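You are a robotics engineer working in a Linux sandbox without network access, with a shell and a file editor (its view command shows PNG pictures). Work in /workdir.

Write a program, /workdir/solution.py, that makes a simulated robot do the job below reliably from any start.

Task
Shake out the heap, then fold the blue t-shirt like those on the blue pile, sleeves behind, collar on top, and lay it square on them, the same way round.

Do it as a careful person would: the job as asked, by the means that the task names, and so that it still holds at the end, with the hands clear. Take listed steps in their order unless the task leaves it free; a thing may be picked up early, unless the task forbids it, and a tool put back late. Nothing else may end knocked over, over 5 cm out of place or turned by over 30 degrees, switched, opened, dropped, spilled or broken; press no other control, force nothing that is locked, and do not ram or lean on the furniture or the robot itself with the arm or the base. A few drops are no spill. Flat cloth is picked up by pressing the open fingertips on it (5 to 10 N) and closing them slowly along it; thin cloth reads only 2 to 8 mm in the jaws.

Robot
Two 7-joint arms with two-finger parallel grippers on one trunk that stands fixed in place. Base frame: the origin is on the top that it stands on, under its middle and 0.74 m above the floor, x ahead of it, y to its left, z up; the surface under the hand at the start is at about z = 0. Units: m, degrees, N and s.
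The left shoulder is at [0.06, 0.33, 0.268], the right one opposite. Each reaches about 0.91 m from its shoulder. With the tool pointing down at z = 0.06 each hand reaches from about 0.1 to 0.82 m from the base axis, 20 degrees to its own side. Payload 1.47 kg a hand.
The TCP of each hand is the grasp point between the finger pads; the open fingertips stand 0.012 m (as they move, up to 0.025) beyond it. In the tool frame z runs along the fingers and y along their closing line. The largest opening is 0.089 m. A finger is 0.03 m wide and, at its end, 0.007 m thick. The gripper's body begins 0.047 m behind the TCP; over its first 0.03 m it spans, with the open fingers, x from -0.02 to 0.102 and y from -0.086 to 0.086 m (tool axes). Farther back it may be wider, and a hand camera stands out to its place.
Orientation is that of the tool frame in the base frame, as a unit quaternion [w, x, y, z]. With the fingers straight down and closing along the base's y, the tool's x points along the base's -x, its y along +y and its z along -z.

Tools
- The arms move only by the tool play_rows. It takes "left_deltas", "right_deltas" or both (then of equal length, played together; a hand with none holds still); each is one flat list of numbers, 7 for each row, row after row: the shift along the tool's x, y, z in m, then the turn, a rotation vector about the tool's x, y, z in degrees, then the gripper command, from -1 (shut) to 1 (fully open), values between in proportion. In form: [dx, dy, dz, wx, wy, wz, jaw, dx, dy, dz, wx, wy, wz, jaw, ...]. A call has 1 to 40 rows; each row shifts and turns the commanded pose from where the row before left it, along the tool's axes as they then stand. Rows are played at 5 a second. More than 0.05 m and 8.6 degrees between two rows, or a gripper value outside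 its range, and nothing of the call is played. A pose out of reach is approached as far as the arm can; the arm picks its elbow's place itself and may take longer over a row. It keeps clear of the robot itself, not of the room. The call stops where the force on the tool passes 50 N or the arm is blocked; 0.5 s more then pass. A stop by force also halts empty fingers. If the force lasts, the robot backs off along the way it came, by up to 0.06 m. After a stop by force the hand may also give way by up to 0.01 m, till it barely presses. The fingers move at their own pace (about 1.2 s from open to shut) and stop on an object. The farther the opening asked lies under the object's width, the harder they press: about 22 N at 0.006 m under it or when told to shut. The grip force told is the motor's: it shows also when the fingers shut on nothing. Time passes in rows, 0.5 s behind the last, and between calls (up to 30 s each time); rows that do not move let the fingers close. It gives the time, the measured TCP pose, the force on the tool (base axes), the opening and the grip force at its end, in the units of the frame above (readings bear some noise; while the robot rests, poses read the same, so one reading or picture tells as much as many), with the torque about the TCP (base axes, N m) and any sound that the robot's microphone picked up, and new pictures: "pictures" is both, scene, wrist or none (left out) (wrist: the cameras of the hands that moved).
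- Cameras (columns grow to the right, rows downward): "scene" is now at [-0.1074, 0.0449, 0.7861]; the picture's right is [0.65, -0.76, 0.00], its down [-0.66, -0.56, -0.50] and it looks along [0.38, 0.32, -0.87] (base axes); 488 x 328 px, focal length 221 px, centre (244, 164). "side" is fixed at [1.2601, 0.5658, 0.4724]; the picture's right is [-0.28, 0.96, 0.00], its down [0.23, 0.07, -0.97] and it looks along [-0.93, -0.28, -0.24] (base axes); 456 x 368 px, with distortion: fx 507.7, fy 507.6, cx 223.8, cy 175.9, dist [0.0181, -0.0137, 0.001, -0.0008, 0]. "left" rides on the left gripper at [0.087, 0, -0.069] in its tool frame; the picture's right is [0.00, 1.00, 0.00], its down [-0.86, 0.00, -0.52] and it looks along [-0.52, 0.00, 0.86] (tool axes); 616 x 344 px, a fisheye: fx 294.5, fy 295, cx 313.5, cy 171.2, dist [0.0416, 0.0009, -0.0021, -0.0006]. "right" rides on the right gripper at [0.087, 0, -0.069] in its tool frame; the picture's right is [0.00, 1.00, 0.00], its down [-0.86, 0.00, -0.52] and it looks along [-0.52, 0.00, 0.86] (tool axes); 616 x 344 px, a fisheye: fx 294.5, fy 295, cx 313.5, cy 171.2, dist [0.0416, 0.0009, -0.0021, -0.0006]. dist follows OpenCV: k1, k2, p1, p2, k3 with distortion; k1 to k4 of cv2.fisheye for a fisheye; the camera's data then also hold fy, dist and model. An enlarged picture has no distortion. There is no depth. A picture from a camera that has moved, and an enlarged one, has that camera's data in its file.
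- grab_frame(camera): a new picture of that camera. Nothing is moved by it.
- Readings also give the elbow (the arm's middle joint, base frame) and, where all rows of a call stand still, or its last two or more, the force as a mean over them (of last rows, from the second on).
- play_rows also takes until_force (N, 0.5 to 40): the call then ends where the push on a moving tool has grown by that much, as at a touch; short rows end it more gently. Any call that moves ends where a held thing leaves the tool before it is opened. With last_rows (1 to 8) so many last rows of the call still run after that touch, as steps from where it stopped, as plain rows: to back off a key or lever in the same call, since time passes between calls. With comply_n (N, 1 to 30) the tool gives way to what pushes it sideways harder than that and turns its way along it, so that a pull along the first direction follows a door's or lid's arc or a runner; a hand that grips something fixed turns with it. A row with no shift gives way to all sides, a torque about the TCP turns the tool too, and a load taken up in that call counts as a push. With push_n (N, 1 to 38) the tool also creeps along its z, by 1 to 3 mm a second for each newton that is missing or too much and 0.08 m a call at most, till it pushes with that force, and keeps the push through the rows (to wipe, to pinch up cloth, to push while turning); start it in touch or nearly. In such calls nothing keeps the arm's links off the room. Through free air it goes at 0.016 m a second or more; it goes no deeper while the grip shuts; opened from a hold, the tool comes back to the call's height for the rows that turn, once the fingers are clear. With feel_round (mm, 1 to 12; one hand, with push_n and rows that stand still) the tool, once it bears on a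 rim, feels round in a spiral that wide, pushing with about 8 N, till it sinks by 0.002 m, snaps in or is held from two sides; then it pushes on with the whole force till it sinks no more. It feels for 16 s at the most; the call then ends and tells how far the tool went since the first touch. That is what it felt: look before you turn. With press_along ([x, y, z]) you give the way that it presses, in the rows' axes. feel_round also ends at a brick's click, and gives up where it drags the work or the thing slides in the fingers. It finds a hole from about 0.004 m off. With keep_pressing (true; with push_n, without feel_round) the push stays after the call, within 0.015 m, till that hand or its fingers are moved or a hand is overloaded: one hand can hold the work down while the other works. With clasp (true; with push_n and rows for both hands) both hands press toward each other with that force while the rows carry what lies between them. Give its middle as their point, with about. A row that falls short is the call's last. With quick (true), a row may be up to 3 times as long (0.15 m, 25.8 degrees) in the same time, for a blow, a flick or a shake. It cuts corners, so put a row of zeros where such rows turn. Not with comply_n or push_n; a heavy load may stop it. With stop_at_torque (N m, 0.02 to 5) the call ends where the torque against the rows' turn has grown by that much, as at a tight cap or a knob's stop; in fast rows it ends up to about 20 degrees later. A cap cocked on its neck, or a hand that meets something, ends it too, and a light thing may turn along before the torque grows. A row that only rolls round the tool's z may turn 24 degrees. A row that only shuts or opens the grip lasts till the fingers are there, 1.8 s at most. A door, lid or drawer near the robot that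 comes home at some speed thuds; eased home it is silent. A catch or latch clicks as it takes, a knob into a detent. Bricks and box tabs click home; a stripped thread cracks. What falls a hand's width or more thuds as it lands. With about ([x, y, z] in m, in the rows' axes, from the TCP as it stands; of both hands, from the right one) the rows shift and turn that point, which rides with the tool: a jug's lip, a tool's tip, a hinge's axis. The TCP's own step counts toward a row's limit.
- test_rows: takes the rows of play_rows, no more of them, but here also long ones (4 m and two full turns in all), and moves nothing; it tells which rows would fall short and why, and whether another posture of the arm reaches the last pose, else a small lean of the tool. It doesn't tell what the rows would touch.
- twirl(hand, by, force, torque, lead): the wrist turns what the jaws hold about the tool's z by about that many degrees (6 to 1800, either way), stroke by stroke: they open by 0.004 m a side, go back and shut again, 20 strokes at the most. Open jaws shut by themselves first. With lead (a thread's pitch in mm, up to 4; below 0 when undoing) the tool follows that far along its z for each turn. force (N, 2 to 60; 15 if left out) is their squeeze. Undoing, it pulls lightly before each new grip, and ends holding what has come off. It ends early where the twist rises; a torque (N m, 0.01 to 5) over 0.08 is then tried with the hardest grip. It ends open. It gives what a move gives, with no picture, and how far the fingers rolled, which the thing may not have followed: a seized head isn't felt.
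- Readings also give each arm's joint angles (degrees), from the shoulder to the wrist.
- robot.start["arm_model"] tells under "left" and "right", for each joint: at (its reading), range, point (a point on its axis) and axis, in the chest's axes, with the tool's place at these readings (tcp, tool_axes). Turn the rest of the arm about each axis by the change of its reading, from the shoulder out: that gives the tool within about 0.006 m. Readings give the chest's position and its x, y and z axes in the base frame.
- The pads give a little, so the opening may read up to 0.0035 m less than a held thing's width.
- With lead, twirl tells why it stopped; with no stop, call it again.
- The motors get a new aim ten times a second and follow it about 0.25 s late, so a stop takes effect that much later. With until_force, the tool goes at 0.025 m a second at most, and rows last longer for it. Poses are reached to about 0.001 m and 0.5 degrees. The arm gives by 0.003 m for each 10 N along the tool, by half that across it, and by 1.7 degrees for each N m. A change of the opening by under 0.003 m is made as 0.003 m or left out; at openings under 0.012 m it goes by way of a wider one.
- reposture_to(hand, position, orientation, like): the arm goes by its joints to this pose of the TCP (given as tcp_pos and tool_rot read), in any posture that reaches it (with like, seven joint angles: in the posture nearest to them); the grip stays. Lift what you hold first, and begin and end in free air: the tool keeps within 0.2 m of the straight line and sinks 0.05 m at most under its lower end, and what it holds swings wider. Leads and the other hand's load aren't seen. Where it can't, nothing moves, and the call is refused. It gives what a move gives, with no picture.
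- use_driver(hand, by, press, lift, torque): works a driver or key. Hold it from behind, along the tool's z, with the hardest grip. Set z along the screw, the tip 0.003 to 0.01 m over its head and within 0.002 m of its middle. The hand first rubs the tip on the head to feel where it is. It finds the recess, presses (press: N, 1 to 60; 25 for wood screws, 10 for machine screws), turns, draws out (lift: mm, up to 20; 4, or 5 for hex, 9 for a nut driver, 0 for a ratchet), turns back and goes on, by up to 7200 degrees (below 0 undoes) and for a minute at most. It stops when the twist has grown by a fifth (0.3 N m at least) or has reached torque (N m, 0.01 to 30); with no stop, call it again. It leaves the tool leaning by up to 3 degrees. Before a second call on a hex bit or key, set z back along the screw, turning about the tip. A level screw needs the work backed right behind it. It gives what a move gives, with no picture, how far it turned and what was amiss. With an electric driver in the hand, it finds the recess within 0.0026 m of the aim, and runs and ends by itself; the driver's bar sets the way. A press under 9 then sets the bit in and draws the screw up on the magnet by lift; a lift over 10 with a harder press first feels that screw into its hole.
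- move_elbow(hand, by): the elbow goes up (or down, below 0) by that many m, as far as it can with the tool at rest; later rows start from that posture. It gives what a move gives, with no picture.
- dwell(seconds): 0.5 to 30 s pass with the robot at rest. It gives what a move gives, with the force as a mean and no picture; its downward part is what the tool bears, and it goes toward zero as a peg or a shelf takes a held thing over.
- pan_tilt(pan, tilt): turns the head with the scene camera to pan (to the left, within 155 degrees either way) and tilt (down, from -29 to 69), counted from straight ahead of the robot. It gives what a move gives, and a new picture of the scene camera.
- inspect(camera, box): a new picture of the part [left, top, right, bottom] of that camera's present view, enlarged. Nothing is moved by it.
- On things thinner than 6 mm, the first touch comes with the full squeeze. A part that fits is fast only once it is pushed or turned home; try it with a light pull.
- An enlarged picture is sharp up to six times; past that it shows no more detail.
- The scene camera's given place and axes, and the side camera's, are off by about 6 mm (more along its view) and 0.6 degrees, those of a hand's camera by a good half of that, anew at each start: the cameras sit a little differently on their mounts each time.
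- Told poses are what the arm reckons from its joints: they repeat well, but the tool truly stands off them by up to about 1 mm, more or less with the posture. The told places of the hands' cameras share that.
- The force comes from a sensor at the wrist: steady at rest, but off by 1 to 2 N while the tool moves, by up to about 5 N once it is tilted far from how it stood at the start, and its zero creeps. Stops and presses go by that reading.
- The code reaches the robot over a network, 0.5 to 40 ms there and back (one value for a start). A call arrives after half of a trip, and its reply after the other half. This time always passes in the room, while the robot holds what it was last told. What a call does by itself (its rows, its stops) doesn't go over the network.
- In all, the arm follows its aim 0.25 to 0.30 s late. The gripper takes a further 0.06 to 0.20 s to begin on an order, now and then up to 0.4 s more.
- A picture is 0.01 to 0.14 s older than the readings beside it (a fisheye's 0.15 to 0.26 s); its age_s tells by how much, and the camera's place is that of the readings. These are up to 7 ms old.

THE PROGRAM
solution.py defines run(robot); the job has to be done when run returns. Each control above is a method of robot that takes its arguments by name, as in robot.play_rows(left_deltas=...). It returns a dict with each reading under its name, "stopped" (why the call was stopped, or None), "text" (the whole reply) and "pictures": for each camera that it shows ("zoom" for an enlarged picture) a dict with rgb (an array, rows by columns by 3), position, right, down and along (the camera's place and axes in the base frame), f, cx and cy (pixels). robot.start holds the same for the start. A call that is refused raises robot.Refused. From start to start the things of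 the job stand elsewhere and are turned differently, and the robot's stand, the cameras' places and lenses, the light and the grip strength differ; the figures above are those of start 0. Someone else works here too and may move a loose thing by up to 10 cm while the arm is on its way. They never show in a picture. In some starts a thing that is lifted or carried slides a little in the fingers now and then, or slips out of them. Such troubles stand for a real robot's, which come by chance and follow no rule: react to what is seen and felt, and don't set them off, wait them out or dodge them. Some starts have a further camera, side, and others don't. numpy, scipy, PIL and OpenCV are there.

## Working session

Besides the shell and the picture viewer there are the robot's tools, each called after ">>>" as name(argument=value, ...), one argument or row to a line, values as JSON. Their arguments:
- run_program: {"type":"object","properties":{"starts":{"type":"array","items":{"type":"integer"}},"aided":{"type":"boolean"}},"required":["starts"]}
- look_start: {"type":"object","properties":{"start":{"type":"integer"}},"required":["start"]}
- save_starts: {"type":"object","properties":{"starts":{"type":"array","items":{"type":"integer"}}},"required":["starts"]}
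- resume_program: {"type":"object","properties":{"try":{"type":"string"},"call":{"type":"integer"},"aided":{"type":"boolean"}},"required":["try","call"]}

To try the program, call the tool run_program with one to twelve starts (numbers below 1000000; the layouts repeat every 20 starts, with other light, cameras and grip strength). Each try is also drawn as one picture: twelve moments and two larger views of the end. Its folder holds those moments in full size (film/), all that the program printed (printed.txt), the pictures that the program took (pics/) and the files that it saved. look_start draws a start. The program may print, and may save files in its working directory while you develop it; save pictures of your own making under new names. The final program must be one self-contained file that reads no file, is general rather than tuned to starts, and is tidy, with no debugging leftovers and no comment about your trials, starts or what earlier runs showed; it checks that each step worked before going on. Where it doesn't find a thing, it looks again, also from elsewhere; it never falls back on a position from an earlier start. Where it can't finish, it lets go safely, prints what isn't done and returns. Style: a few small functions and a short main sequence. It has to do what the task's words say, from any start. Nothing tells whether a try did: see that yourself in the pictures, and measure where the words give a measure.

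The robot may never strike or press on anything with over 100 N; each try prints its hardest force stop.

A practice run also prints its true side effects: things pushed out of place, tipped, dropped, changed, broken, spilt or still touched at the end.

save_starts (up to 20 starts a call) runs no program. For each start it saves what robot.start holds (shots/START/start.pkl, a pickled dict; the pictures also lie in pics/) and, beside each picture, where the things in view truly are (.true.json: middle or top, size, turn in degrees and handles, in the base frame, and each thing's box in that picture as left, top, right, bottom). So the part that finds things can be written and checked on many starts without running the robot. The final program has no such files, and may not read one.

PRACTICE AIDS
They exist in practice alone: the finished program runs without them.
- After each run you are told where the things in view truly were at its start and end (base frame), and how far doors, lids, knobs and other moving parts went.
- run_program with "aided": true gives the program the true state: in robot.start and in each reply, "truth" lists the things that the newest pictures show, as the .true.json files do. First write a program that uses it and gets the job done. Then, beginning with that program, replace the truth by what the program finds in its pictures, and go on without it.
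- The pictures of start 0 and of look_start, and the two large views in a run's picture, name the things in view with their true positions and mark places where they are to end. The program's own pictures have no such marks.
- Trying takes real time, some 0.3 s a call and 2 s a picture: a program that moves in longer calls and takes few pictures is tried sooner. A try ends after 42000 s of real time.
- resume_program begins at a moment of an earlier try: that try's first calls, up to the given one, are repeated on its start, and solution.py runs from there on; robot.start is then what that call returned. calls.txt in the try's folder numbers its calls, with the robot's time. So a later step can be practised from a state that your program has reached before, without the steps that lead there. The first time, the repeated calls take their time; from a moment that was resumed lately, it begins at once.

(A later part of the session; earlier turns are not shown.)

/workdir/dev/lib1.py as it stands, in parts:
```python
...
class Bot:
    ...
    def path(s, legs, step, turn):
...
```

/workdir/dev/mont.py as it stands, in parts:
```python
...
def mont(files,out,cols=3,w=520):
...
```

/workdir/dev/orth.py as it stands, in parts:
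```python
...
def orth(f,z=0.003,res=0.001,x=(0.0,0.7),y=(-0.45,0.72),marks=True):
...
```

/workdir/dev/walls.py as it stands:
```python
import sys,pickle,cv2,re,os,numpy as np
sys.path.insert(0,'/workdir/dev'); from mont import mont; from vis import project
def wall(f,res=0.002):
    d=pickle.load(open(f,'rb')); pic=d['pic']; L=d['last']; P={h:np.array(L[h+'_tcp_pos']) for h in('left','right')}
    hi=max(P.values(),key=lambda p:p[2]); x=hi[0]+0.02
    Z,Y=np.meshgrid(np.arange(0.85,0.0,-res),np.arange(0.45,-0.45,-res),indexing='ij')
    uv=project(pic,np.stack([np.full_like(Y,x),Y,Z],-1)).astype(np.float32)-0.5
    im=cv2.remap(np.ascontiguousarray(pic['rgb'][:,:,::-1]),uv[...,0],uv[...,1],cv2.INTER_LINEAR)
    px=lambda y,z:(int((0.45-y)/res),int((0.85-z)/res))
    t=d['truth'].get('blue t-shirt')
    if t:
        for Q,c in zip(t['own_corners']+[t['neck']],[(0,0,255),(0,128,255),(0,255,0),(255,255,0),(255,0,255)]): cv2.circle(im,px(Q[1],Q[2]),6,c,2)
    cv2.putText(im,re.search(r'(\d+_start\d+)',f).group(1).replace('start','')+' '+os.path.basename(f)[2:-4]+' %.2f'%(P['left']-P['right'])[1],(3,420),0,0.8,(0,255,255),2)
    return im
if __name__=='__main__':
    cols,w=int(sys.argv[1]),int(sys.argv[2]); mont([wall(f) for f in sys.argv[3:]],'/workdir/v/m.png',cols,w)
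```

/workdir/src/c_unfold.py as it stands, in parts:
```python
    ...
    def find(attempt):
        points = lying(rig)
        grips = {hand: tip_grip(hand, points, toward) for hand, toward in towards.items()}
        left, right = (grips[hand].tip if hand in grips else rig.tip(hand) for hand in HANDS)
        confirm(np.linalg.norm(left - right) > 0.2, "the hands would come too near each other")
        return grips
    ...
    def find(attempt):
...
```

>>> run_program(
  starts=[203,205,208,210,211,212,213,214,215,216,218,219],
  aided=true,
)

```text
start 203: the program ran to its end; ended at 257 s after 122 calls; force stops 0; side effects: staff tee is still touched; picture: runs/025_start203/film.png
truly, at the start (base frame, m): blue t-shirt middle [0.358, 0.153, 0.044], its own corners (two of the hem, then the upper outer ends) [[0.452, 0.16, 0.003], [0.348, 0.134, 0.002], [0.439, 0.278, 0.012], [0.427, 0.093, 0.001]], the middle of its top edge [0.249, 0.184, 0.005], 12% lying open; folded blue t-shirt middle [0.351, 0.543, 0.029], turned 92.0 degrees; folded blue t-shirt middle [0.345, 0.549, 0.009], turned 90.0 degrees
truly, at the end (base frame, m): blue t-shirt middle [0.503, 0.114, 0.021], its own corners (two of the hem, then the upper outer ends) [[0.576, 0.297, 0.032], [0.437, -0.011, 0.019], [0.563, -0.035, 0.001], [0.57, 0.184, 0.001]], the middle of its top edge [0.346, 0.049, 0.002], 27% lying open; folded blue t-shirt middle [0.351, 0.543, 0.029], turned 92.0 degrees; folded blue t-shirt middle [0.345, 0.549, 0.009], turned 90.0 degrees
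Not done yet: the shirt does not hang open by its hem.

start 205: the program ran to its end; ended at 266 s after 116 calls; force stops 0; side effects: staff tee is still touched; picture: runs/025_start205/film.png
truly, at the start (base frame, m): blue t-shirt middle [0.358, 0.153, 0.044], its own corners (two of the hem, then the upper outer ends) [[0.452, 0.16, 0.003], [0.348, 0.134, 0.002], [0.439, 0.278, 0.012], [0.427, 0.093, 0.001]], the middle of its top edge [0.249, 0.184, 0.005], 12% lying open; folded blue t-shirt middle [0.371, 0.505, 0.029], turned 90.0 degrees; folded blue t-shirt middle [0.365, 0.514, 0.009], turned 88.0 degrees
truly, at the end (base frame, m): blue t-shirt middle [0.43, 0.012, 0.552], its own corners (two of the hem, then the upper outer ends) [[0.408, -0.219, 0.216], [0.5, 0.114, 0.222], [0.383, 0.11, 0.7], [0.425, -0.202, 0.778]], the middle of its top edge [0.406, 0.131, 0.685], 10% lying open
Not done yet: the shirt is twisted.

start 208: the program ran to its end; ended at 308 s after 139 calls; force stops 0; side effects: none; picture: runs/025_start208/film.png
truly, at the start (base frame, m): blue t-shirt middle [0.358, 0.177, 0.054], its own corners (two of the hem, then the upper outer ends) [[0.44, 0.138, 0.002], [0.415, 0.156, 0.002], [0.446, 0.225, 0.026], [0.435, 0.218, 0.001]], the middle of its top edge [0.328, 0.187, 0.087], 10% lying open; folded blue t-shirt middle [0.382, 0.528, 0.029], turned 91.0 degrees; folded blue t-shirt middle [0.376, 0.535, 0.009], turned 88.0 degrees
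truly, at the end (base frame, m): blue t-shirt middle [0.405, 0.542, 0.049], its own corners (two of the hem, then the upper outer ends) [[0.307, 0.477, 0.041], [0.279, 0.626, 0.044], [0.322, 0.556, 0.04], [0.375, 0.377, 0.024]], the middle of its top edge [0.206, 0.554, 0.041], 32% lying open; folded blue t-shirt middle [0.382, 0.528, 0.029], turned 91.0 degrees; green shorts middle [0.395, -0.564, 0.04], its own corners (two of the hem, then the upper outer ends) [[0.338, -0.381, 0.031], [0.323, -0.398, 0.042], [0.243, -0.512, 0.033], [0.243, -0.501, 0.043]], the middle of its top edge [0.235, -0.692, 0.049], 33% lying open; folded green shorts middle [0.373, -0.549, 0.024], turned 91.0 degrees; folded blue t-shirt middle [0.376, 0.535, 0.009], turned 88.0 degrees; folded green shorts middle [0.391, -0.534, 0.008], turned 89.0 degrees

start 210: the program ran to its end; ended at 201 s after 95 calls; force stops 0; side effects: staff tee is still touched; picture: runs/025_start210/film.png
truly, at the start (base frame, m): blue t-shirt middle [0.342, 0.198, 0.044], its own corners (two of the hem, then the upper outer ends) [[0.248, 0.19, 0.004], [0.352, 0.216, 0.002], [0.261, 0.073, 0.012], [0.273, 0.257, 0.001]], the middle of its top edge [0.451, 0.166, 0.005], 12% lying open; folded blue t-shirt middle [0.353, 0.53, 0.029], turned 92.0 degrees; folded blue t-shirt middle [0.346, 0.537, 0.009], turned 89.0 degrees
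truly, at the end (base frame, m): blue t-shirt middle [0.385, -0.006, 0.006], its own corners (two of the hem, then the upper outer ends) [[0.535, -0.243, 0.009], [0.528, 0.215, 0.02], [0.472, 0.252, 0.016], [0.419, -0.344, 0.002]], the middle of its top edge [0.576, -0.004, 0.002], 52% lying open; folded blue t-shirt middle [0.353, 0.53, 0.029], turned 92.0 degrees; folded blue t-shirt middle [0.346, 0.537, 0.009], turned 89.0 degrees; folded green shorts middle [0.391, -0.535, 0.008], turned 89.0 degrees; folded green shorts middle [0.373, -0.549, 0.024], turned 91.0 degrees; green shorts middle [0.395, -0.564, 0.04], its own corners (two of the hem, then the upper outer ends) [[0.338, -0.381, 0.031], [0.323, -0.399, 0.042], [0.242, -0.512, 0.034], [0.243, -0.501, 0.043]], the middle of its top edge [0.234, -0.692, 0.049], 33% lying open
Not done yet: the fingers close on nothing.

start 211: the program ran to its end; ended at 241 s after 103 calls; force stops 0; side effects: staff tee is still touched; picture: runs/025_start211/film.png
truly, at the start (base frame, m): blue t-shirt middle [0.358, 0.153, 0.044], its own corners (two of the hem, then the upper outer ends) [[0.452, 0.16, 0.003], [0.348, 0.134, 0.002], [0.439, 0.278, 0.012], [0.427, 0.093, 0.001]], the middle of its top edge [0.249, 0.184, 0.005], 12% lying open; folded blue t-shirt middle [0.367, 0.502, 0.029], turned 94.0 degrees; folded blue t-shirt middle [0.362, 0.507, 0.009], turned 91.0 degrees
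truly, at the end (base frame, m): blue t-shirt middle [0.433, -0.067, 0.581], its own corners (two of the hem, then the upper outer ends) [[0.421, 0.299, 0.769], [0.448, 0.218, 0.332], [0.435, -0.322, 0.358], [0.42, -0.179, 0.534]], the middle of its top edge [0.413, -0.305, 0.735], 13% lying open

start 212: the program ran to its end; ended at 375 s after 170 calls; force stops 0; side effects: none; picture: runs/025_start212/film.png
truly, at the start (base frame, m): blue t-shirt middle [0.341, 0.198, 0.044], its own corners (two of the hem, then the upper outer ends) [[0.248, 0.19, 0.004], [0.352, 0.216, 0.002], [0.261, 0.073, 0.012], [0.273, 0.257, 0.001]], the middle of its top edge [0.451, 0.166, 0.005], 12% lying open; folded blue t-shirt middle [0.376, 0.542, 0.029], turned 92.0 degrees; folded blue t-shirt middle [0.37, 0.549, 0.009], turned 89.0 degrees
truly, at the end (base frame, m): blue t-shirt middle [0.41, 0.553, 0.05], its own corners (two of the hem, then the upper outer ends) [[0.265, 0.504, 0.041], [0.275, 0.63, 0.041], [0.365, 0.577, 0.04], [0.383, 0.445, 0.04]], the middle of its top edge [0.222, 0.54, 0.041], 30% lying open; green shorts middle [0.395, -0.564, 0.04], its own corners (two of the hem, then the upper outer ends) [[0.338, -0.381, 0.031], [0.323, -0.398, 0.042], [0.243, -0.512, 0.034], [0.243, -0.501, 0.043]], the middle of its top edge [0.235, -0.692, 0.049], 33% lying open; folded blue t-shirt middle [0.376, 0.542, 0.029], turned 92.0 degrees; folded green shorts middle [0.373, -0.549, 0.024], turned 91.0 degrees; folded blue t-shirt middle [0.37, 0.549, 0.009], turned 89.0 degrees; folded green shorts middle [0.391, -0.534, 0.008], turned 89.0 degrees

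start 213: the program ran to its end; ended at 365 s after 164 calls; force stops 0; side effects: none; picture: runs/025_start213/film.png
truly, at the start (base frame, m): blue t-shirt middle [0.358, 0.153, 0.044], its own corners (two of the hem, then the upper outer ends) [[0.452, 0.16, 0.003], [0.348, 0.134, 0.002], [0.439, 0.278, 0.012], [0.427, 0.093, 0.001]], the middle of its top edge [0.249, 0.184, 0.005], 12% lying open; folded blue t-shirt middle [0.374, 0.507, 0.029], turned 95.0 degrees; folded blue t-shirt middle [0.369, 0.51, 0.009], turned 92.0 degrees
truly, at the end (base frame, m): blue t-shirt middle [0.393, 0.509, 0.051], its own corners (two of the hem, then the upper outer ends) [[0.248, 0.425, 0.045], [0.291, 0.615, 0.041], [0.365, 0.573, 0.043], [0.367, 0.454, 0.04]], the middle of its top edge [0.202, 0.462, 0.044], 30% lying open; folded blue t-shirt middle [0.374, 0.507, 0.029], turned 95.0 degrees; green shorts middle [0.395, -0.564, 0.04], its own corners (two of the hem, then the upper outer ends) [[0.338, -0.381, 0.031], [0.323, -0.398, 0.042], [0.243, -0.512, 0.033], [0.243, -0.501, 0.043]], the middle of its top edge [0.235, -0.692, 0.049], 33% lying open; folded green shorts middle [0.373, -0.549, 0.024], turned 91.0 degrees; folded blue t-shirt middle [0.369, 0.51, 0.009], turned 92.0 degrees; folded green shorts middle [0.391, -0.534, 0.008], turned 89.0 degrees

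start 214: the program ran to its end; ended at 318 s after 145 calls; force stops 0; side effects: none; picture: runs/025_start214/film.png
truly, at the start (base frame, m): blue t-shirt middle [0.358, 0.177, 0.054], its own corners (two of the hem, then the upper outer ends) [[0.44, 0.138, 0.002], [0.415, 0.156, 0.002], [0.446, 0.225, 0.026], [0.435, 0.218, 0.001]], the middle of its top edge [0.328, 0.187, 0.087], 10% lying open; folded blue t-shirt middle [0.378, 0.507, 0.029], turned 94.0 degrees; folded blue t-shirt middle [0.373, 0.511, 0.009], turned 92.0 degrees
truly, at the end (base frame, m): blue t-shirt middle [0.422, 0.507, 0.051], its own corners (two of the hem, then the upper outer ends) [[0.275, 0.426, 0.043], [0.301, 0.533, 0.041], [0.403, 0.578, 0.04], [0.38, 0.43, 0.04]], the middle of its top edge [0.228, 0.488, 0.041], 29% lying open; folded blue t-shirt middle [0.378, 0.507, 0.029], turned 94.0 degrees; green shorts middle [0.395, -0.564, 0.04], its own corners (two of the hem, then the upper outer ends) [[0.338, -0.381, 0.031], [0.323, -0.398, 0.042], [0.243, -0.512, 0.033], [0.243, -0.501, 0.043]], the middle of its top edge [0.235, -0.692, 0.049], 33% lying open; folded green shorts middle [0.373, -0.549, 0.024], turned 91.0 degrees; folded blue t-shirt middle [0.373, 0.511, 0.009], turned 92.0 degrees; folded green shorts middle [0.391, -0.534, 0.008], turned 89.0 degrees

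start 215: the program ran to its end; ended at 324 s after 144 calls; force stops 0; side effects: none; picture: runs/025_start215/film.png
truly, at the start (base frame, m): blue t-shirt middle [0.358, 0.177, 0.054], its own corners (two of the hem, then the upper outer ends) [[0.44, 0.138, 0.002], [0.415, 0.155, 0.002], [0.446, 0.225, 0.026], [0.435, 0.218, 0.001]], the middle of its top edge [0.328, 0.186, 0.087], 10% lying open; folded blue t-shirt middle [0.385, 0.504, 0.029], turned 91.0 degrees; folded blue t-shirt middle [0.379, 0.512, 0.009], turned 88.0 degrees
truly, at the end (base frame, m): blue t-shirt middle [0.406, 0.505, 0.05], its own corners (two of the hem, then the upper outer ends) [[0.251, 0.438, 0.041], [0.264, 0.547, 0.041], [0.374, 0.609, 0.04], [0.354, 0.443, 0.04]], the middle of its top edge [0.216, 0.496, 0.041], 31% lying open; folded blue t-shirt middle [0.385, 0.504, 0.029], turned 91.0 degrees; green shorts middle [0.395, -0.564, 0.04], its own corners (two of the hem, then the upper outer ends) [[0.338, -0.381, 0.031], [0.323, -0.398, 0.042], [0.242, -0.512, 0.033], [0.243, -0.501, 0.043]], the middle of its top edge [0.234, -0.692, 0.049], 33% lying open; folded blue t-shirt middle [0.379, 0.512, 0.009], turned 88.0 degrees; folded green shorts middle [0.373, -0.549, 0.024], turned 91.0 degrees; folded green shorts middle [0.391, -0.535, 0.008], turned 89.0 degrees

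start 216: the program ran to its end; ended at 262 s after 118 calls; force stops 0; side effects: staff tee is still touched; picture: runs/025_start216/film.png
truly, at the start (base frame, m): blue t-shirt middle [0.358, 0.177, 0.054], its own corners (two of the hem, then the upper outer ends) [[0.44, 0.138, 0.002], [0.415, 0.155, 0.002], [0.446, 0.225, 0.026], [0.435, 0.218, 0.001]], the middle of its top edge [0.328, 0.186, 0.087], 10% lying open; folded blue t-shirt middle [0.373, 0.492, 0.029], turned 87.0 degrees; folded blue t-shirt middle [0.368, 0.504, 0.009], turned 85.0 degrees
truly, at the end (base frame, m): blue t-shirt middle [0.474, 0.034, 0.01], its own corners (two of the hem, then the upper outer ends) [[0.283, -0.209, 0.009], [0.54, -0.337, 0.014], [0.435, 0.148, 0.009], [0.356, 0.294, 0.004]], the middle of its top edge [0.503, 0.269, 0.026], 50% lying open; folded blue t-shirt middle [0.373, 0.492, 0.029], turned 87.0 degrees; folded blue t-shirt middle [0.368, 0.504, 0.009], turned 85.0 degrees; folded green shorts middle [0.391, -0.535, 0.008], turned 89.0 degrees; folded green shorts middle [0.373, -0.549, 0.024], turned 91.0 degrees; green shorts middle [0.395, -0.564, 0.04], its own corners (two of the hem, then the upper outer ends) [[0.338, -0.381, 0.031], [0.323, -0.398, 0.042], [0.242, -0.512, 0.033], [0.243, -0.501, 0.043]], the middle of its top edge [0.234, -0.692, 0.049], 33% lying open
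Not done yet: the shirt does not hang open by its hem.

start 218: the program ran to its end; ended at 316 s after 142 calls; force stops 0; side effects: none; picture: runs/025_start218/film.png
truly, at the start (base frame, m): blue t-shirt middle [0.358, 0.177, 0.054], its own corners (two of the hem, then the upper outer ends) [[0.44, 0.138, 0.002], [0.415, 0.155, 0.002], [0.446, 0.225, 0.026], [0.435, 0.218, 0.001]], the middle of its top edge [0.328, 0.186, 0.087], 10% lying open; folded blue t-shirt middle [0.373, 0.537, 0.029], turned 90.0 degrees; folded blue t-shirt middle [0.367, 0.546, 0.009], turned 87.0 degrees
truly, at the end (base frame, m): blue t-shirt middle [0.389, 0.539, 0.049], its own corners (two of the hem, then the upper outer ends) [[0.256, 0.463, 0.041], [0.3, 0.655, 0.054], [0.356, 0.589, 0.04], [0.34, 0.472, 0.04]], the middle of its top edge [0.192, 0.54, 0.041], 32% lying open; green shorts middle [0.395, -0.564, 0.04], its own corners (two of the hem, then the upper outer ends) [[0.338, -0.381, 0.031], [0.323, -0.398, 0.042], [0.242, -0.512, 0.033], [0.243, -0.501, 0.043]], the middle of its top edge [0.234, -0.692, 0.049], 33% lying open; folded blue t-shirt middle [0.373, 0.537, 0.029], turned 90.0 degrees; folded green shorts middle [0.373, -0.549, 0.024], turned 91.0 degrees; folded blue t-shirt middle [0.367, 0.546, 0.009], turned 87.0 degrees; folded green shorts middle [0.391, -0.535, 0.008], turned 89.0 degrees

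start 219: the program ran to its end; ended at 268 s after 124 calls; force stops 0; side effects: staff tee is still touched; picture: runs/025_start219/film.png
truly, at the start (base frame, m): blue t-shirt middle [0.358, 0.153, 0.044], its own corners (two of the hem, then the upper outer ends) [[0.452, 0.16, 0.003], [0.348, 0.134, 0.002], [0.439, 0.278, 0.012], [0.427, 0.093, 0.001]], the middle of its top edge [0.249, 0.184, 0.005], 12% lying open; folded blue t-shirt middle [0.378, 0.483, 0.029], turned 93.0 degrees; folded blue t-shirt middle [0.373, 0.488, 0.009], turned 90.0 degrees
truly, at the end (base frame, m): blue t-shirt middle [0.495, -0.035, 0.013], its own corners (two of the hem, then the upper outer ends) [[0.523, 0.378, 0.055], [0.334, 0.066, 0.002], [0.472, -0.315, 0.018], [0.271, 0.026, 0.001]], the middle of its top edge [0.436, -0.257, 0.002], 39% lying open; folded blue t-shirt middle [0.378, 0.483, 0.029], turned 93.0 degrees; folded blue t-shirt middle [0.373, 0.488, 0.009], turned 90.0 degrees; folded green shorts middle [0.391, -0.534, 0.008], turned 89.0 degrees; folded green shorts middle [0.373, -0.549, 0.024], turned 91.0 degrees; green shorts middle [0.395, -0.564, 0.04], its own corners (two of the hem, then the upper outer ends) [[0.338, -0.381, 0.031], [0.323, -0.398, 0.042], [0.243, -0.512, 0.033], [0.243, -0.501, 0.043]], the middle of its top edge [0.235, -0.692, 0.049], 33% lying open
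Not done yet: the shirt does not hang open by its hem.
```

```bash
cd /workdir; python dev/story.py runs/025_* | sed 's/flipped([^)]*)//g' | cut -c1-700; for s in 208 212 213 214 215 218; do echo $s $(grep -hE "^(STAGE|GRIPS|PRESS|CHECK|firm_up|breadth)" runs/025_start$s/log.txt | sed 's/STAGE //; s/GRIPS/G/; s/PRESS/P/; s/ t=.*->/>/; s/through.*//' | tr '\n' ' '); grep -h "^lies_well" runs/025_start$s/log.txt | head -1 | cut -c40-; done
```

```text
203 X89/35 short(let_go right 0.013) short(carry right 0.024) DR.42 DL.82 <10:H102 T318 .69> lowR <12:H102 T200 .51> lowL <14:T301 T200 .64> [d.46 n2] corners <19:H002 H100 .41> lowL <21:T226 H101 .62> lowL <23:H002 H100 .35> lowR ABORT _ 257 wall 7013.0
205 X89/36 short(pinch right 0.013) short(carry right 0.027) DR.44 DL.82 <10:H102 T325 .68> lowR <12:H102 H001 .39> [d.61 n0] corners <15:T218 T313 .32> MISS(shake_out:is twisted 145.300 0.005@145) DL.72 <18:T218 H002 .64> lowR <20:T218 T300 .47> lowR <22:T217 H106 .55> lowR <24:T212 T302 .42> ABORT _ 265 wall 7892.7
208 short(carry right 0.019) DR.30 DL.70 <9:T201 H002 .71> lowR <11:T201 T301 .64> [d.47 n2] corners <16:H101 H002 .41> [d.65 n0] HALVE@145 more0.067 yaw-5.7 FOLD_S@175 TAKE_P@186 CHECK False ABORT _ 308 wall 7805.8
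210 DR.81 <7:H002 T202 .69> lowR <9:H002 T301 .45> lowL <11:T200 T301 .64> [d.51 n0] corners <14:H101 H002 .42> [d.67 n0] HALVE@155 more0.081 yaw1.14 X0/3 X0/6 X0/7 FOLD_S@195 ABORT _ 200 wall 4827.8
211 X89/36 short(pinch right 0.013) short(carry right 0.021) DR.46 DL.59 DR.64 <12:H102 T315 .70> lowR <14:H102 T200 .54> lowL <16:T301 T200 .65> [d.47 n2] corners <21:H000 H101 .41> lowR <23:H001 T325 .60> ABORT _ 241 wall 6677.3
212 DR.82 <7:H002 T202 .69> lowR <9:H002 T300 .46> lowL <11:T200 T300 .64> [d.51 n0] corners <14:H102 H002 .41> [d.65 n0] corners <17:T204 T311 .46> [d.57 n0] corners <20:H101 H002 .40> [d.66 n0] HALVE@210 more0.091 yaw-3.0     FOLD_S@241 TAKE_P@253 CHECK True ABORT _ 374 wall 8633.1
213 X88/35 short(carry right 0.021) DR.43 DL.83 <10:H101 T318 .70> lowR <12:H101 H001 .42> [d.65 n0] corners <15:T203 T303 .51> [d.54 n0] corners <18:H101 H002 .41> [d.69 n0] HALVE@185 more0.074 yaw-2.2    X3/0 FOLD_S@231 TAKE_P@242 CHECK False ABORT _ 365 wall 8480.8
214 short(carry right 0.025) DR.27 DL.71 <9:T200 H002 .70> lowR <11:T200 T300 .65> [d.48 n2] corners <16:H101 H002 .40> [d.64 n0] HALVE@141 more0.061 yaw-3.4     FOLD_S@169 TAKE_P@195 CHECK False ABORT _ 317 wall 8247.4
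215 short(carry right 0.019) DR.29 DL.74 <9:T200 H002 .73> lowR <11:T200 T300 .65> [d.47 n2] corners <16:H101 H002 .41> [d.67 n0] HALVE@150 more0.079 yaw-5.7   X2/0 FOLD_S@195 TAKE_P@205 CHECK True ABORT _ 323 wall 8168.1
216 short(carry right 0.023) DR.33 DL.72 <9:H101 T304 .66> lowR <11:H101 H002 .40> [d.56 n3] corners <17:T230 T301 .34> lowR <19:T230 H103 .61> lowL <21:H002 H105 .43> lowL <23:T226 H104 .61> lowL ABORT _ 262 wall 7119.6
218 short(carry right 0.021) DR.26 DL.72 <9:T200 H001 .71> lowR <11:T200 T300 .65> [d.48 n2] corners <16:H101 H002 .41> [d.64 n2] HALVE@153 more0.063 yaw-7.2      FOLD_S@182 TAKE_P@194 CHECK False ABORT _ 316 wall 7910.5
219 X89/36 short(let_go right 0.016) short(pinch right 0.013) short(carry right 0.019) DR.42 DL.63 <10:H101 T302 .61> lowL <12:H001 T302 .43> [d.42 n4] corners <19:H101 T201 .48> lowR <21:H101 T202 .51> lowL <23:T302 T203 .45> lowL <25:H002 T203 .71> lowR ABORT _ 267 wall 8090.3
208 breadth>0.288 G 0.0069 0.0076 firm_up>None _=0 G 0.0069 0.0073 G 0.0069 0.0069 G 0.0069 0.0069 A 0.089 B 0.082 C 0.082 D 0.080 E 0.080 P 0.030 0.065 0.100 P 0.018 0.053 0.700 P 0.013 0.049 1.200 P 0.009 0.045 4.300 CHECK False
se fold=0.005 left=0.020 right=-0.003 sticking_out=0.011 logo_off=[-0.013,0.038]
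212 breadth>0.268 G 0.0067 0.0077 firm_up>None _=0 G 0.0067 0.0077 G 0.0067 0.0077 G 0.0067 0.007 A 0.083 B 0.078 C 0.078 D 0.076 E 0.074 P 0.030 0.065 0.200 P 0.018 0.053 0.600 P 0.013 0.049 2.400 P 0.009 0.046 6.600 CHECK True
 fold=0.014 left=0.009 right=-0.002 sticking_out=0.006 logo_off=[0.018,0.006]
213 breadth>0.292 G 0.006 0.0068 firm_up>None _=0 G 0.0056 0.0068 G 0.0056 0.0068 G 0.0056 0.0068 A 0.094 B 0.086 C 0.086 D 0.084 E 0.082 P 0.030 0.065 0.500 P 0.018 0.053 1.100 P 0.013 0.049 2.800 P 0.009 0.047 7.400 CHECK False
se fold=-0.001 left=-0.001 right=0.012 sticking_out=0.010 logo_off=[-0.001,-0.013]
214 breadth>0.280 G 0.004 0.0075 G 0.0065 0.0075 firm_up>None _=1 G 0.0065 0.0075 G 0.0065 0.0073 G 0.0065 0.0073 A 0.083 B 0.083 C 0.077 D 0.075 E 0.074 P 0.030 0.065 0.000 P 0.018 0.053 1.700 P 0.013 0.049 2.900 P 0.009 0.046 8.300 CHECK False
se fold=0.021 left=-0.003 right=0.007 sticking_out=0.005 logo_off=[0.015,-0.002]
215 breadth>0.288 G 0.0068 0.0073 firm_up>None _=0 G 0.0068 0.0068 G 0.0068 0.0068 G 0.0065 0.0068 A 0.079 B 0.077 C 0.073 D 0.073 E 0.071 P 0.030 0.065 0.200 P 0.018 0.054 1.100 P 0.013 0.048 3.100 P 0.009 0.046 6.300 CHECK True
e fold=0.000 left=0.004 right=0.014 sticking_out=0.015 logo_off=[-0.006,0.003]
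218 breadth>0.298 G 0.0068 0.0072 firm_up>None _=0 G 0.0065 0.0068 G 0.0065 0.0068 G 0.0065 0.0068 A 0.080 B 0.077 C 0.072 D 0.071 E 0.071 P 0.030 0.066 0.000 P 0.018 0.053 0.300 P 0.013 0.048 1.800 P 0.009 0.046 5.300 CHECK False
se fold=-0.003 left=0.011 right=0.017 sticking_out=0.005 logo_off=[-0.017,0.009]
```

```bash
cd /workdir && python dev/t22.py last runs/025_start{208,212,213,214,215,218}; cp v/m.png v/m1.png; python - <<'E'
import sys,glob; sys.path.insert(0,'/workdir/dev'); from orth import *
ims=[]
for s in (208,212,213,214,215,218):
    fs=sorted(glob.glob(f'/workdir/runs/025_start{s}/s*.pkl')); a=[f for f in fs if 'fold_sides' in f][-1]
    ims.append(orth(a,x=(0.15,0.65),y=(-0.36,0.36),res=0.0015))
for s in (208,212,213,214,215,218):
    fs=sorted(glob.glob(f'/workdir/runs/025_start{s}/s*find.pkl')); ims.append(orth(fs[-1],x=(0.15,0.65),y=(-0.25,0.25),res=0.0012,marks=False))
ims=[np.clip(i*1.3,0,255).astype(np.uint8) for i in ims]
mont(ims[:6],'/workdir/v/a.png',6,320); mont(ims[6:],'/workdir/v/b.png',6,320)
a,b=cv2.imread('/workdir/v/a.png'),cv2.imread('/workdir/v/b.png'); cv2.imwrite('/workdir/v/m2.png',np.vstack([a,b]))
E
```

```text
(no output)
```

View /workdir/v/m1.png

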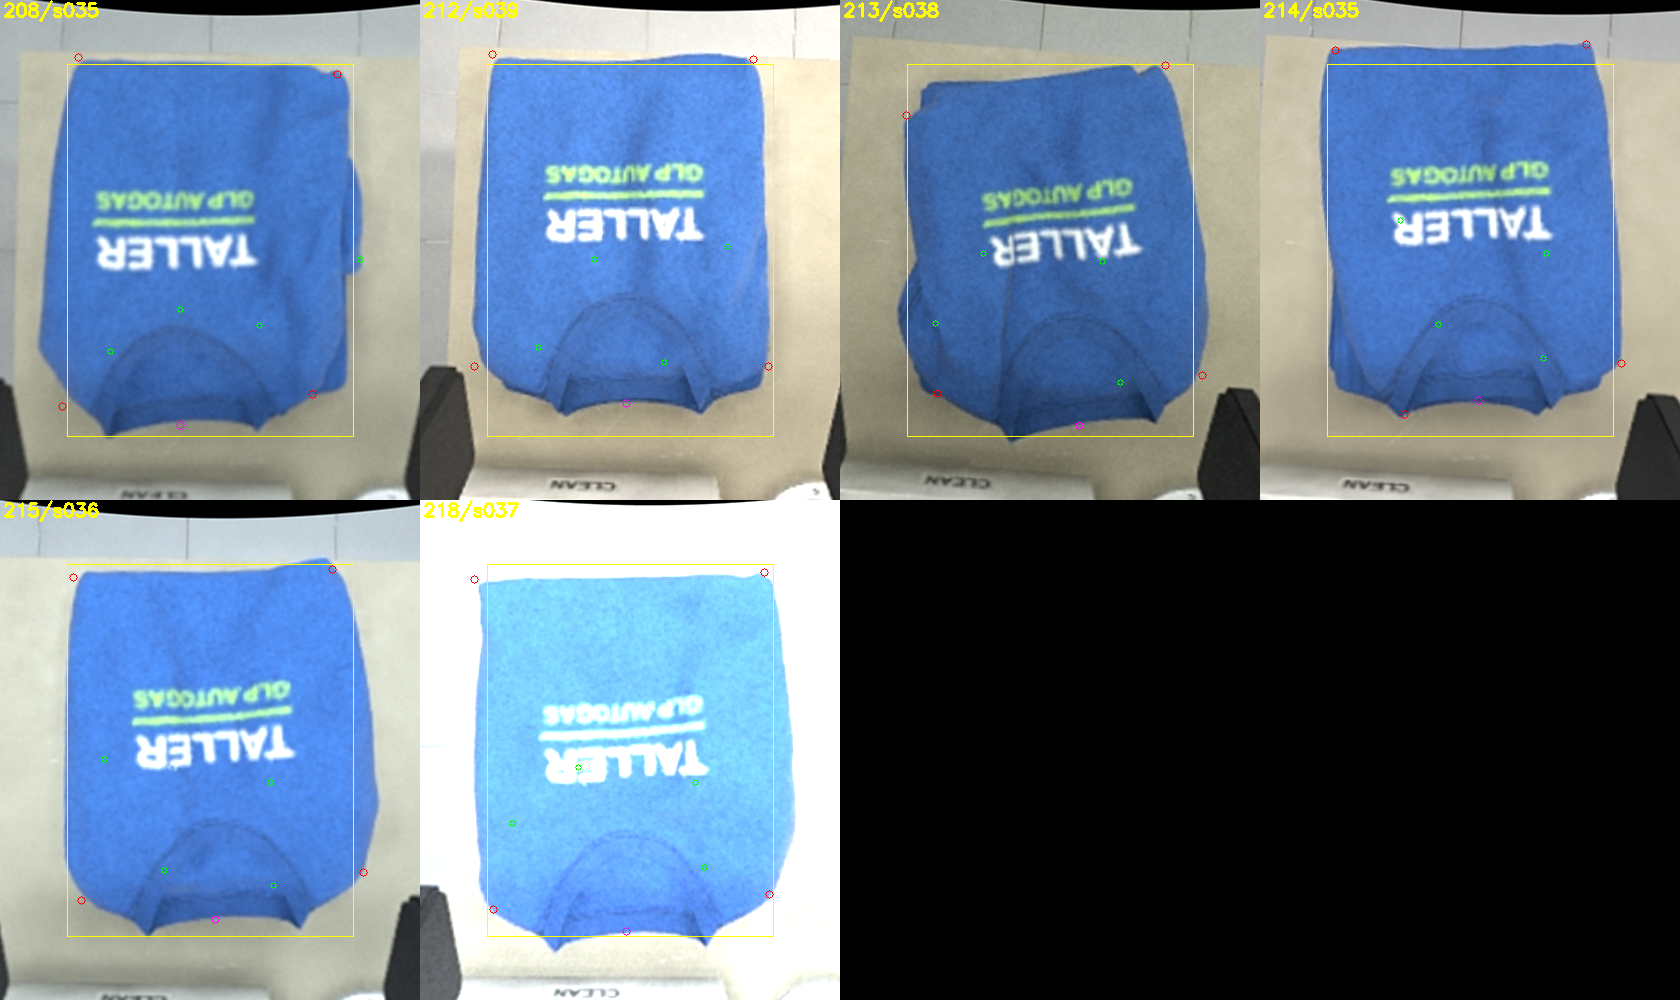

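View /workdir/v/m2.png

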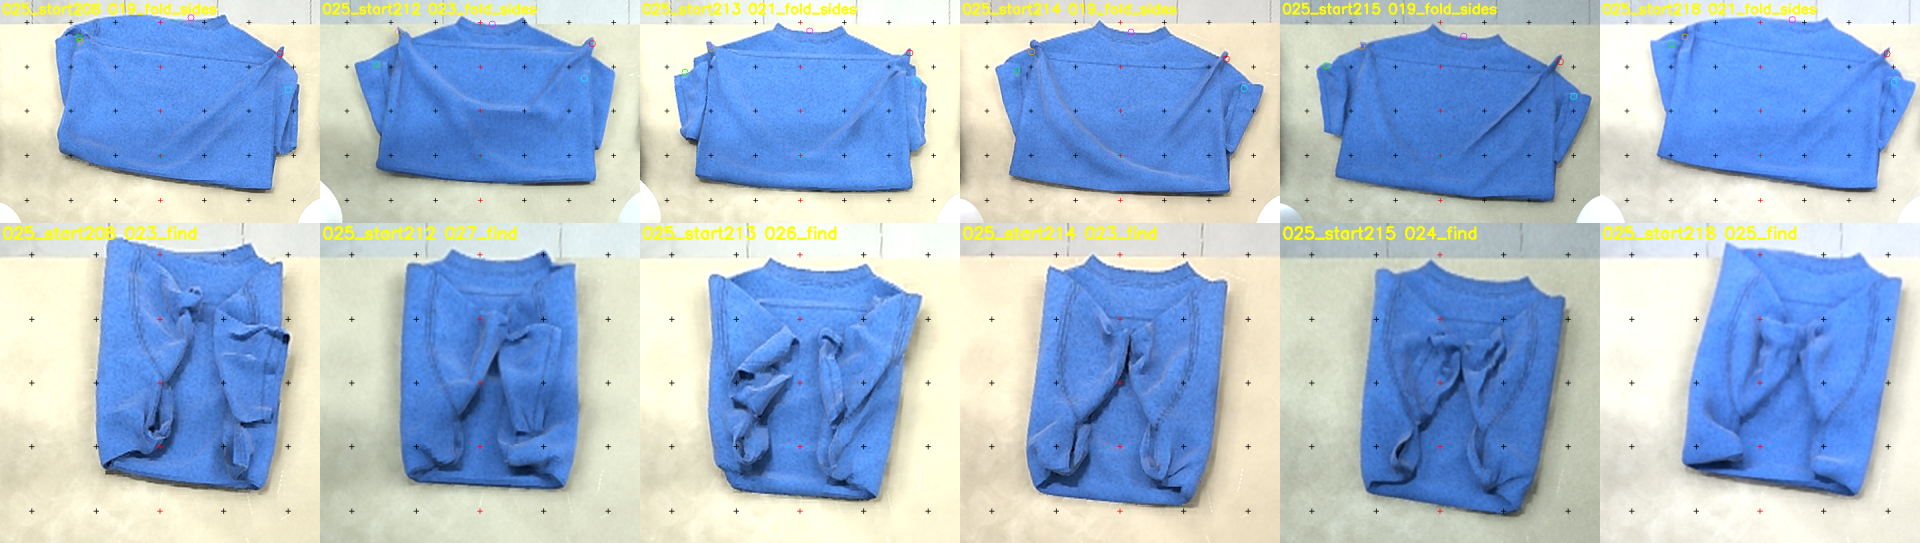

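```bash
cd /workdir && python dev/walls.py 6 315 $(ls runs/025_start203/s*spread.pkl | tail -4) $(ls runs/025_start211/s*spread.pkl | tail -2) $(ls runs/025_start205/s*spread.pkl) $(ls runs/025_start216/s*spread.pkl) $(ls runs/025_start219/s*spread.pkl) $(ls runs/025_start212/s*spread.pkl | tail -3) $(ls runs/025_start213/s*spread.pkl | tail -3| head -2)
```

```text
(no output)
```

View /workdir/v/m.png

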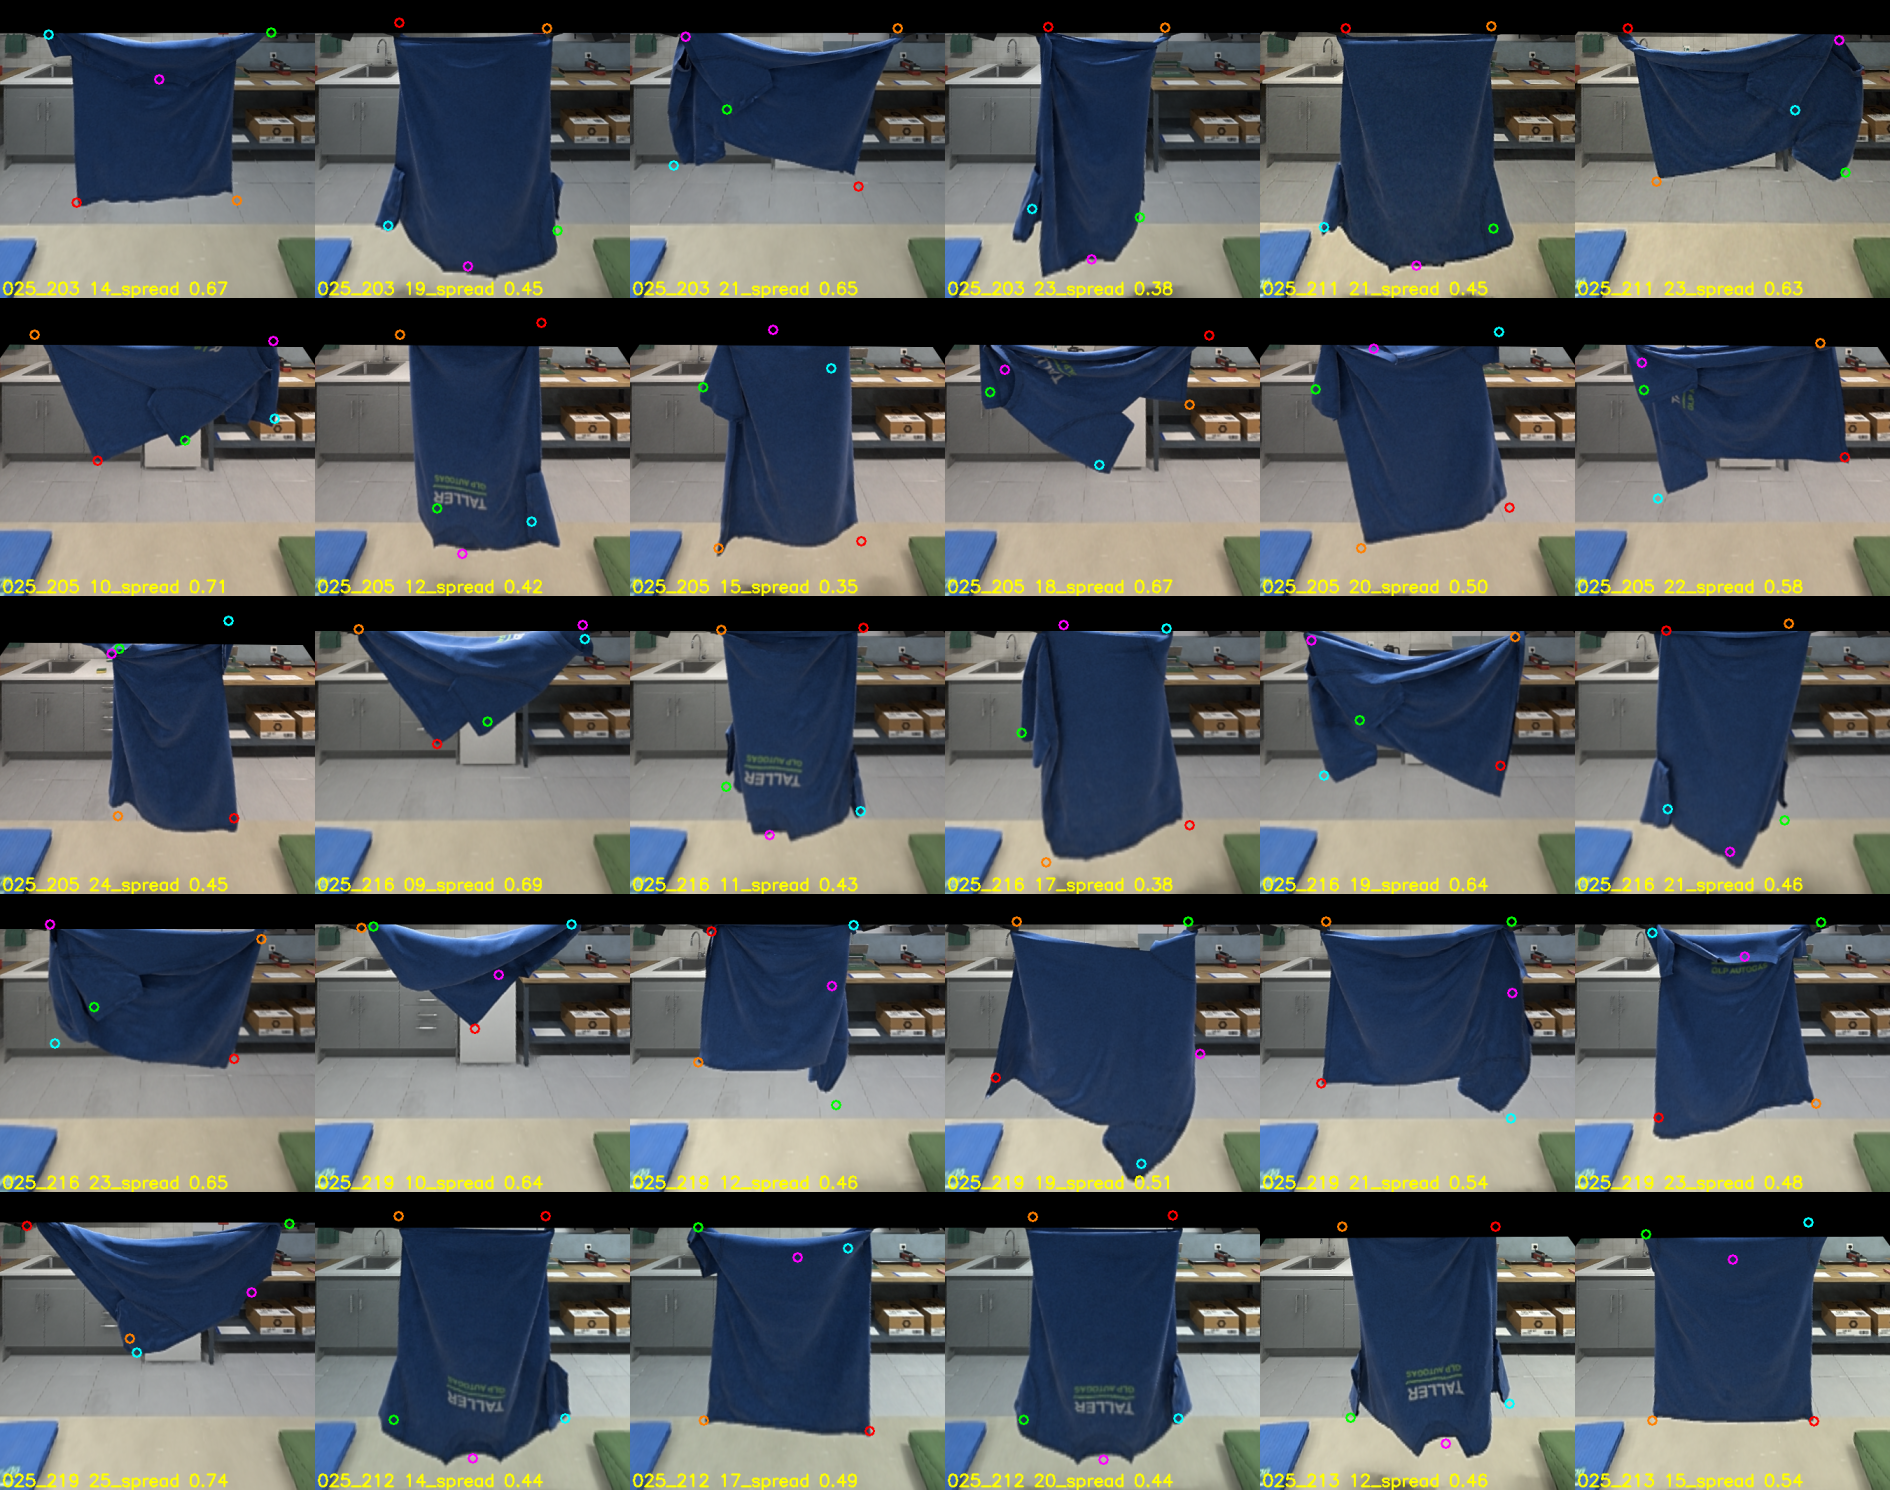

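```bash
cd /workdir && cat dev/story.py | head -40; python dev/story.py runs/02[234]_* | sed -E 's/(flipped|short|slow)\([^)]*\)//g; s/HALVE@([0-9]+).*/ OK@\1/; s/ +/ /g; s/ABORT.*//; s/<[0-9]+:/</g; s/\[d[^]]*\]//g' | cut -c1-260
```

```text
import sys,re,glob
sys.path.insert(0,'/workdir/dev'); from t17 import role,rig_of
for d in sys.argv[1:]:
    out=[]
    for l in open(d+'/log.txt'):
        w=l.split(); t=re.search(r't=(\d+)',l); wd=re.search(r'w=([\d.]+),([\d.]+)',l); g=lambda k:(re.search(' '+k+r'=(\S+)',l) or [0,'?'])[1]
        ws=wd and '%d/%d'%(float(wd[1])*1000+.5,float(wd[2])*1000+.5)
        if w[0]=='dangle' and 'other=' in l: out.append(f"D{w[4][5].upper()}{w[3][3:6]}")
        elif w[0]=='snap' and w[2]=='spread':
            r=rig_of(glob.glob(d+'/s%03d_*'%int(w[1]))[0]); out.append(f"<{w[1]}:{role(r) if r.S['truth'] else ''} {r.span():.2f}>".replace(' 0.',' .'))
        elif w[0]=='pinch' and 'True' not in w[3]: out.append('X'+ws)
        elif w[0]=='trail': out.append(f"[d{g('depth')[1:4]} n{g('_')}]")
        elif w[0]=='swap_to_lowest' and 'hand=' in l: out.append(f"low{g('hand')[0].upper()}")
        elif w[0]=='swap_to_corners': out.append('corners')
        elif w[0]=='MISS': out.append(f'MISS({w[2]}:{" ".join(w[5:9])}@{w[-3][:3]})')
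        elif w[0] in('STOP','flipped') or w[0]=='short' and float(w[3])>0.012: out.append(f'{w[0]}({" ".join(w[1:4])})')
        elif w[0]=='halve': out.append('HALVE@'+t[1]+' more'+g('more')+' yaw'+g('yaw')[:4])
        elif w[0] in('fold_sides','take_packet') or w[0]=='lies_well' and 'beyond' in l: out.append(w[0][:6].upper()+'@'+t[1]+(g('beyond') if w[0]=='lies_well' else ''))
        elif w[0] in ('wall','ABORT','CHECK','VARIANT'): out.append(l.strip()[:11].replace('VARIANT ','V'))
    print(d.split('start')[-1],' '.join(out))
80 V0 DR.81 <H003 T202 .67> lowR <H002 T300 .45> STOP(pinch an arm) X55/4 lowL DR.83 <H101 T300 .52> lowR <H101 T227 .35> lowL <T301 T224 .35> 
81 V1 DR.77 <H002 T202 .66> lowR <H002 T300 .44> lowL <T329 T300 .30> STOP(carry stopped in) lowR DR.76 <H101 T300 .72> lowL <T201 T301 .66>  corners <H101 H002 .41>  OK@212
82 V0 DR.51 DL.51 DR.67 <H102 T303 .63> lowL <T201 T303 .56>  corners <H101 H002 .41> 
83 V0 DR.40 DL.65 <T300 H102 .67> lowL <T201 H101 .38> lowR <T201 T301 .64>  corners <H102 H002 .43>  OK@167
84 V1 DR.30 DL.64 <H101 T322 .64> lowR <H101 H002 .41>  OK@126
86 V1 DR.29 DL.62 <H000 T326 .63> lowR <H000 T200 .48> lowR <H000 T300 .50> lowL <T228 T300 .39> 
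87 V1 DR.45 DL.66 <H011 T214 .57> lowL <T300 T214 .44>  corners <H001 H100 .40> lowL <T227 H101 .66> 
88 V1 DR.44 DL.74 <H101 T303 .65> lowR <H101 H002 .41> lowR <H101 T218 .52> lowL <T300 T218 .39> 
91 V1 DR.45 MISS(take:would come too near@36.) DR.43 DL.57 DR.50 <T303 H116 .51> lowR <T302 H002 .47> lowR <T303 T201 .52> 
94 V1 DR.31 DL.70 <T200 H002 .72> lowR <T200 T300 .66>  corners <H100 H002 .41>  OK@152
95 V0 DR.32 DL.68 <H103 T310 .66> MISS(take:would come too near@78.) lowR DL.70 <H103 T313 .67> lowR <H103 T201 .49> lowR <H103 H002 .36> 
97 V1 DR.30 DL.82 <H101 T316 .65> lowR <H101 H002 .37> STOP(carry stopped in) lowR DR.83 <T204 H002 .69> lowL <T300 H002 .49> 
100 V0 DR.79 <H002 T203 .67> lowR <H002 T300 .44> lowL <T201 T300 .64>  corners <H101 H002 .41>  OK@150
101 V0 DR.80 <H002 T202 .70> lowR <H002 T301 .45> lowL <T200 T301 .64>  corners <H101 H002 .41>  OK@164
102 V1 DR.28 DL.64 <T200 H000 .67> lowR <T201 T300 .63>  corners <H101 H002 .40>  OK@144
103 V1 DR.36 DL.79 <T300 H101 .73> lowL <T201 H101 .46> lowR <T201 T300 .61>  corners <H101 H001 .42>  OK@177
104 V1 DR.30 DL.69 <T200 H002 .69> lowR <T200 T301 .61>  corners <H101 H001 .41>  OK@145
105 V0 DR.43 DL.83 <T301 H104 .67> lowL <T201 H104 .37> lowR <T201 T300 .64>  corners <H101 H002 .42>  OK@166
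106 V1 DR.29 DL.63 <H101 T314 .64> lowR <H101 H001 .40>  corners <T228 T302 .40>  corners <H100 H001 .36>  corners <T213 T302 .43>  corners <H101 H001 .41>  OK@243
107 V0 DR.48 DL.57 DR.61 <H002 T223 .67> lowR <H002 H100 .34> lowR <H002 T226 .68> lowR <H002 T201 .71> 
108 V1 DR.28 DL.72 <T200 H002 .71> lowR <T200 T300 .65>  corners <H101 H002 .41>  OK@148
109 V0 DR.41 DL.75 <T301 H101 .54> lowL <H002 H101 .27> lowL <T311 H101 .45> lowL <H004 H101 .36> lowR <H003 T302 .45> 
110 V0 DR.80 <H002 T202 .71> lowR <H002 T300 .45> lowL <T201 T300 .63>  corners <H101 H002 .42>  OK@159
115 V0 DR.32 DL.74 <T200 H002 .70> lowR <T200 T300 .63>  corners <H102 H002 .41>  OK@149
0 V0 DR.83 <H004 T203 .67> lowR <H004 T301 .47> MISS(carry:slipped out of the@92.) lowL DR.71 <H002 T202 .70> lowR <H002 T301 .47> lowL <T200 T301 .64>  corners <H101 H001 .41>  OK@233
1 V1 DR.80 <H002 T202 .71> lowR <H002 T300 .47> lowL <T201 T300 .65>  corners <H102 H002 .41>  OK@162
11 V2 MISS(carry:slipped out of the@26.) DRone DR.64 <H114 T328 .68> lowR <H115 H015 .42> lowL <T307 H012 .58> lowR <T308 T200 .39> lowR <T307 H002 .50> 
13 V1 DR.46 DL.74 <T308 H101 .65> lowR <T308 T201 .39> lowR <T309 H001 .46> lowL <H102 H001 .39>  corners <T200 T327 .36> 
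17 V0 DR.33 DL.70 <T200 H002 .70> lowR <T200 T300 .64>  corners <H101 H002 .41>  OK@143
2 V2 DR.30 DL.62 <T200 H014 .61> lowR <T200 T301 .65>  corners <H101 H001 .39>  OK@140
3 V0 DR.43 DL.83 <T300 H109 .62> lowR <T300 H002 .52> lowL <T202 H002 .72> lowR <T202 T300 .63>  corners <H101 H002 .41>  OK@196
4 V1 DR.30 DL.78 <H102 T301 .71> lowL <T200 T301 .64>  corners <H102 H002 .41>  OK@155
5 V2 DR.44 DL.68 <H001 T202 .69> lowR <H001 T300 .51> lowL <T201 T300 .60> STOP(carry stopped in)  corners 
6 V0 DR.30 DL.65 <T200 H003 .64> lowR <T200 T301 .64>  corners <H100 H002 .40>  OK@132
7 V1 DR.59 DL.68 <H000 T201 .70> lowR <H000 T301 .46> lowL <T201 T301 .64>  corners <H102 H001 .42>  OK@182
9 V2 DR.46 MISS(take:would come too near@35.) DR.20 DL.70 <H109 T305 .64> lowL <T201 T305 .48>  corners <H102 H002 .41>  OK@178
```

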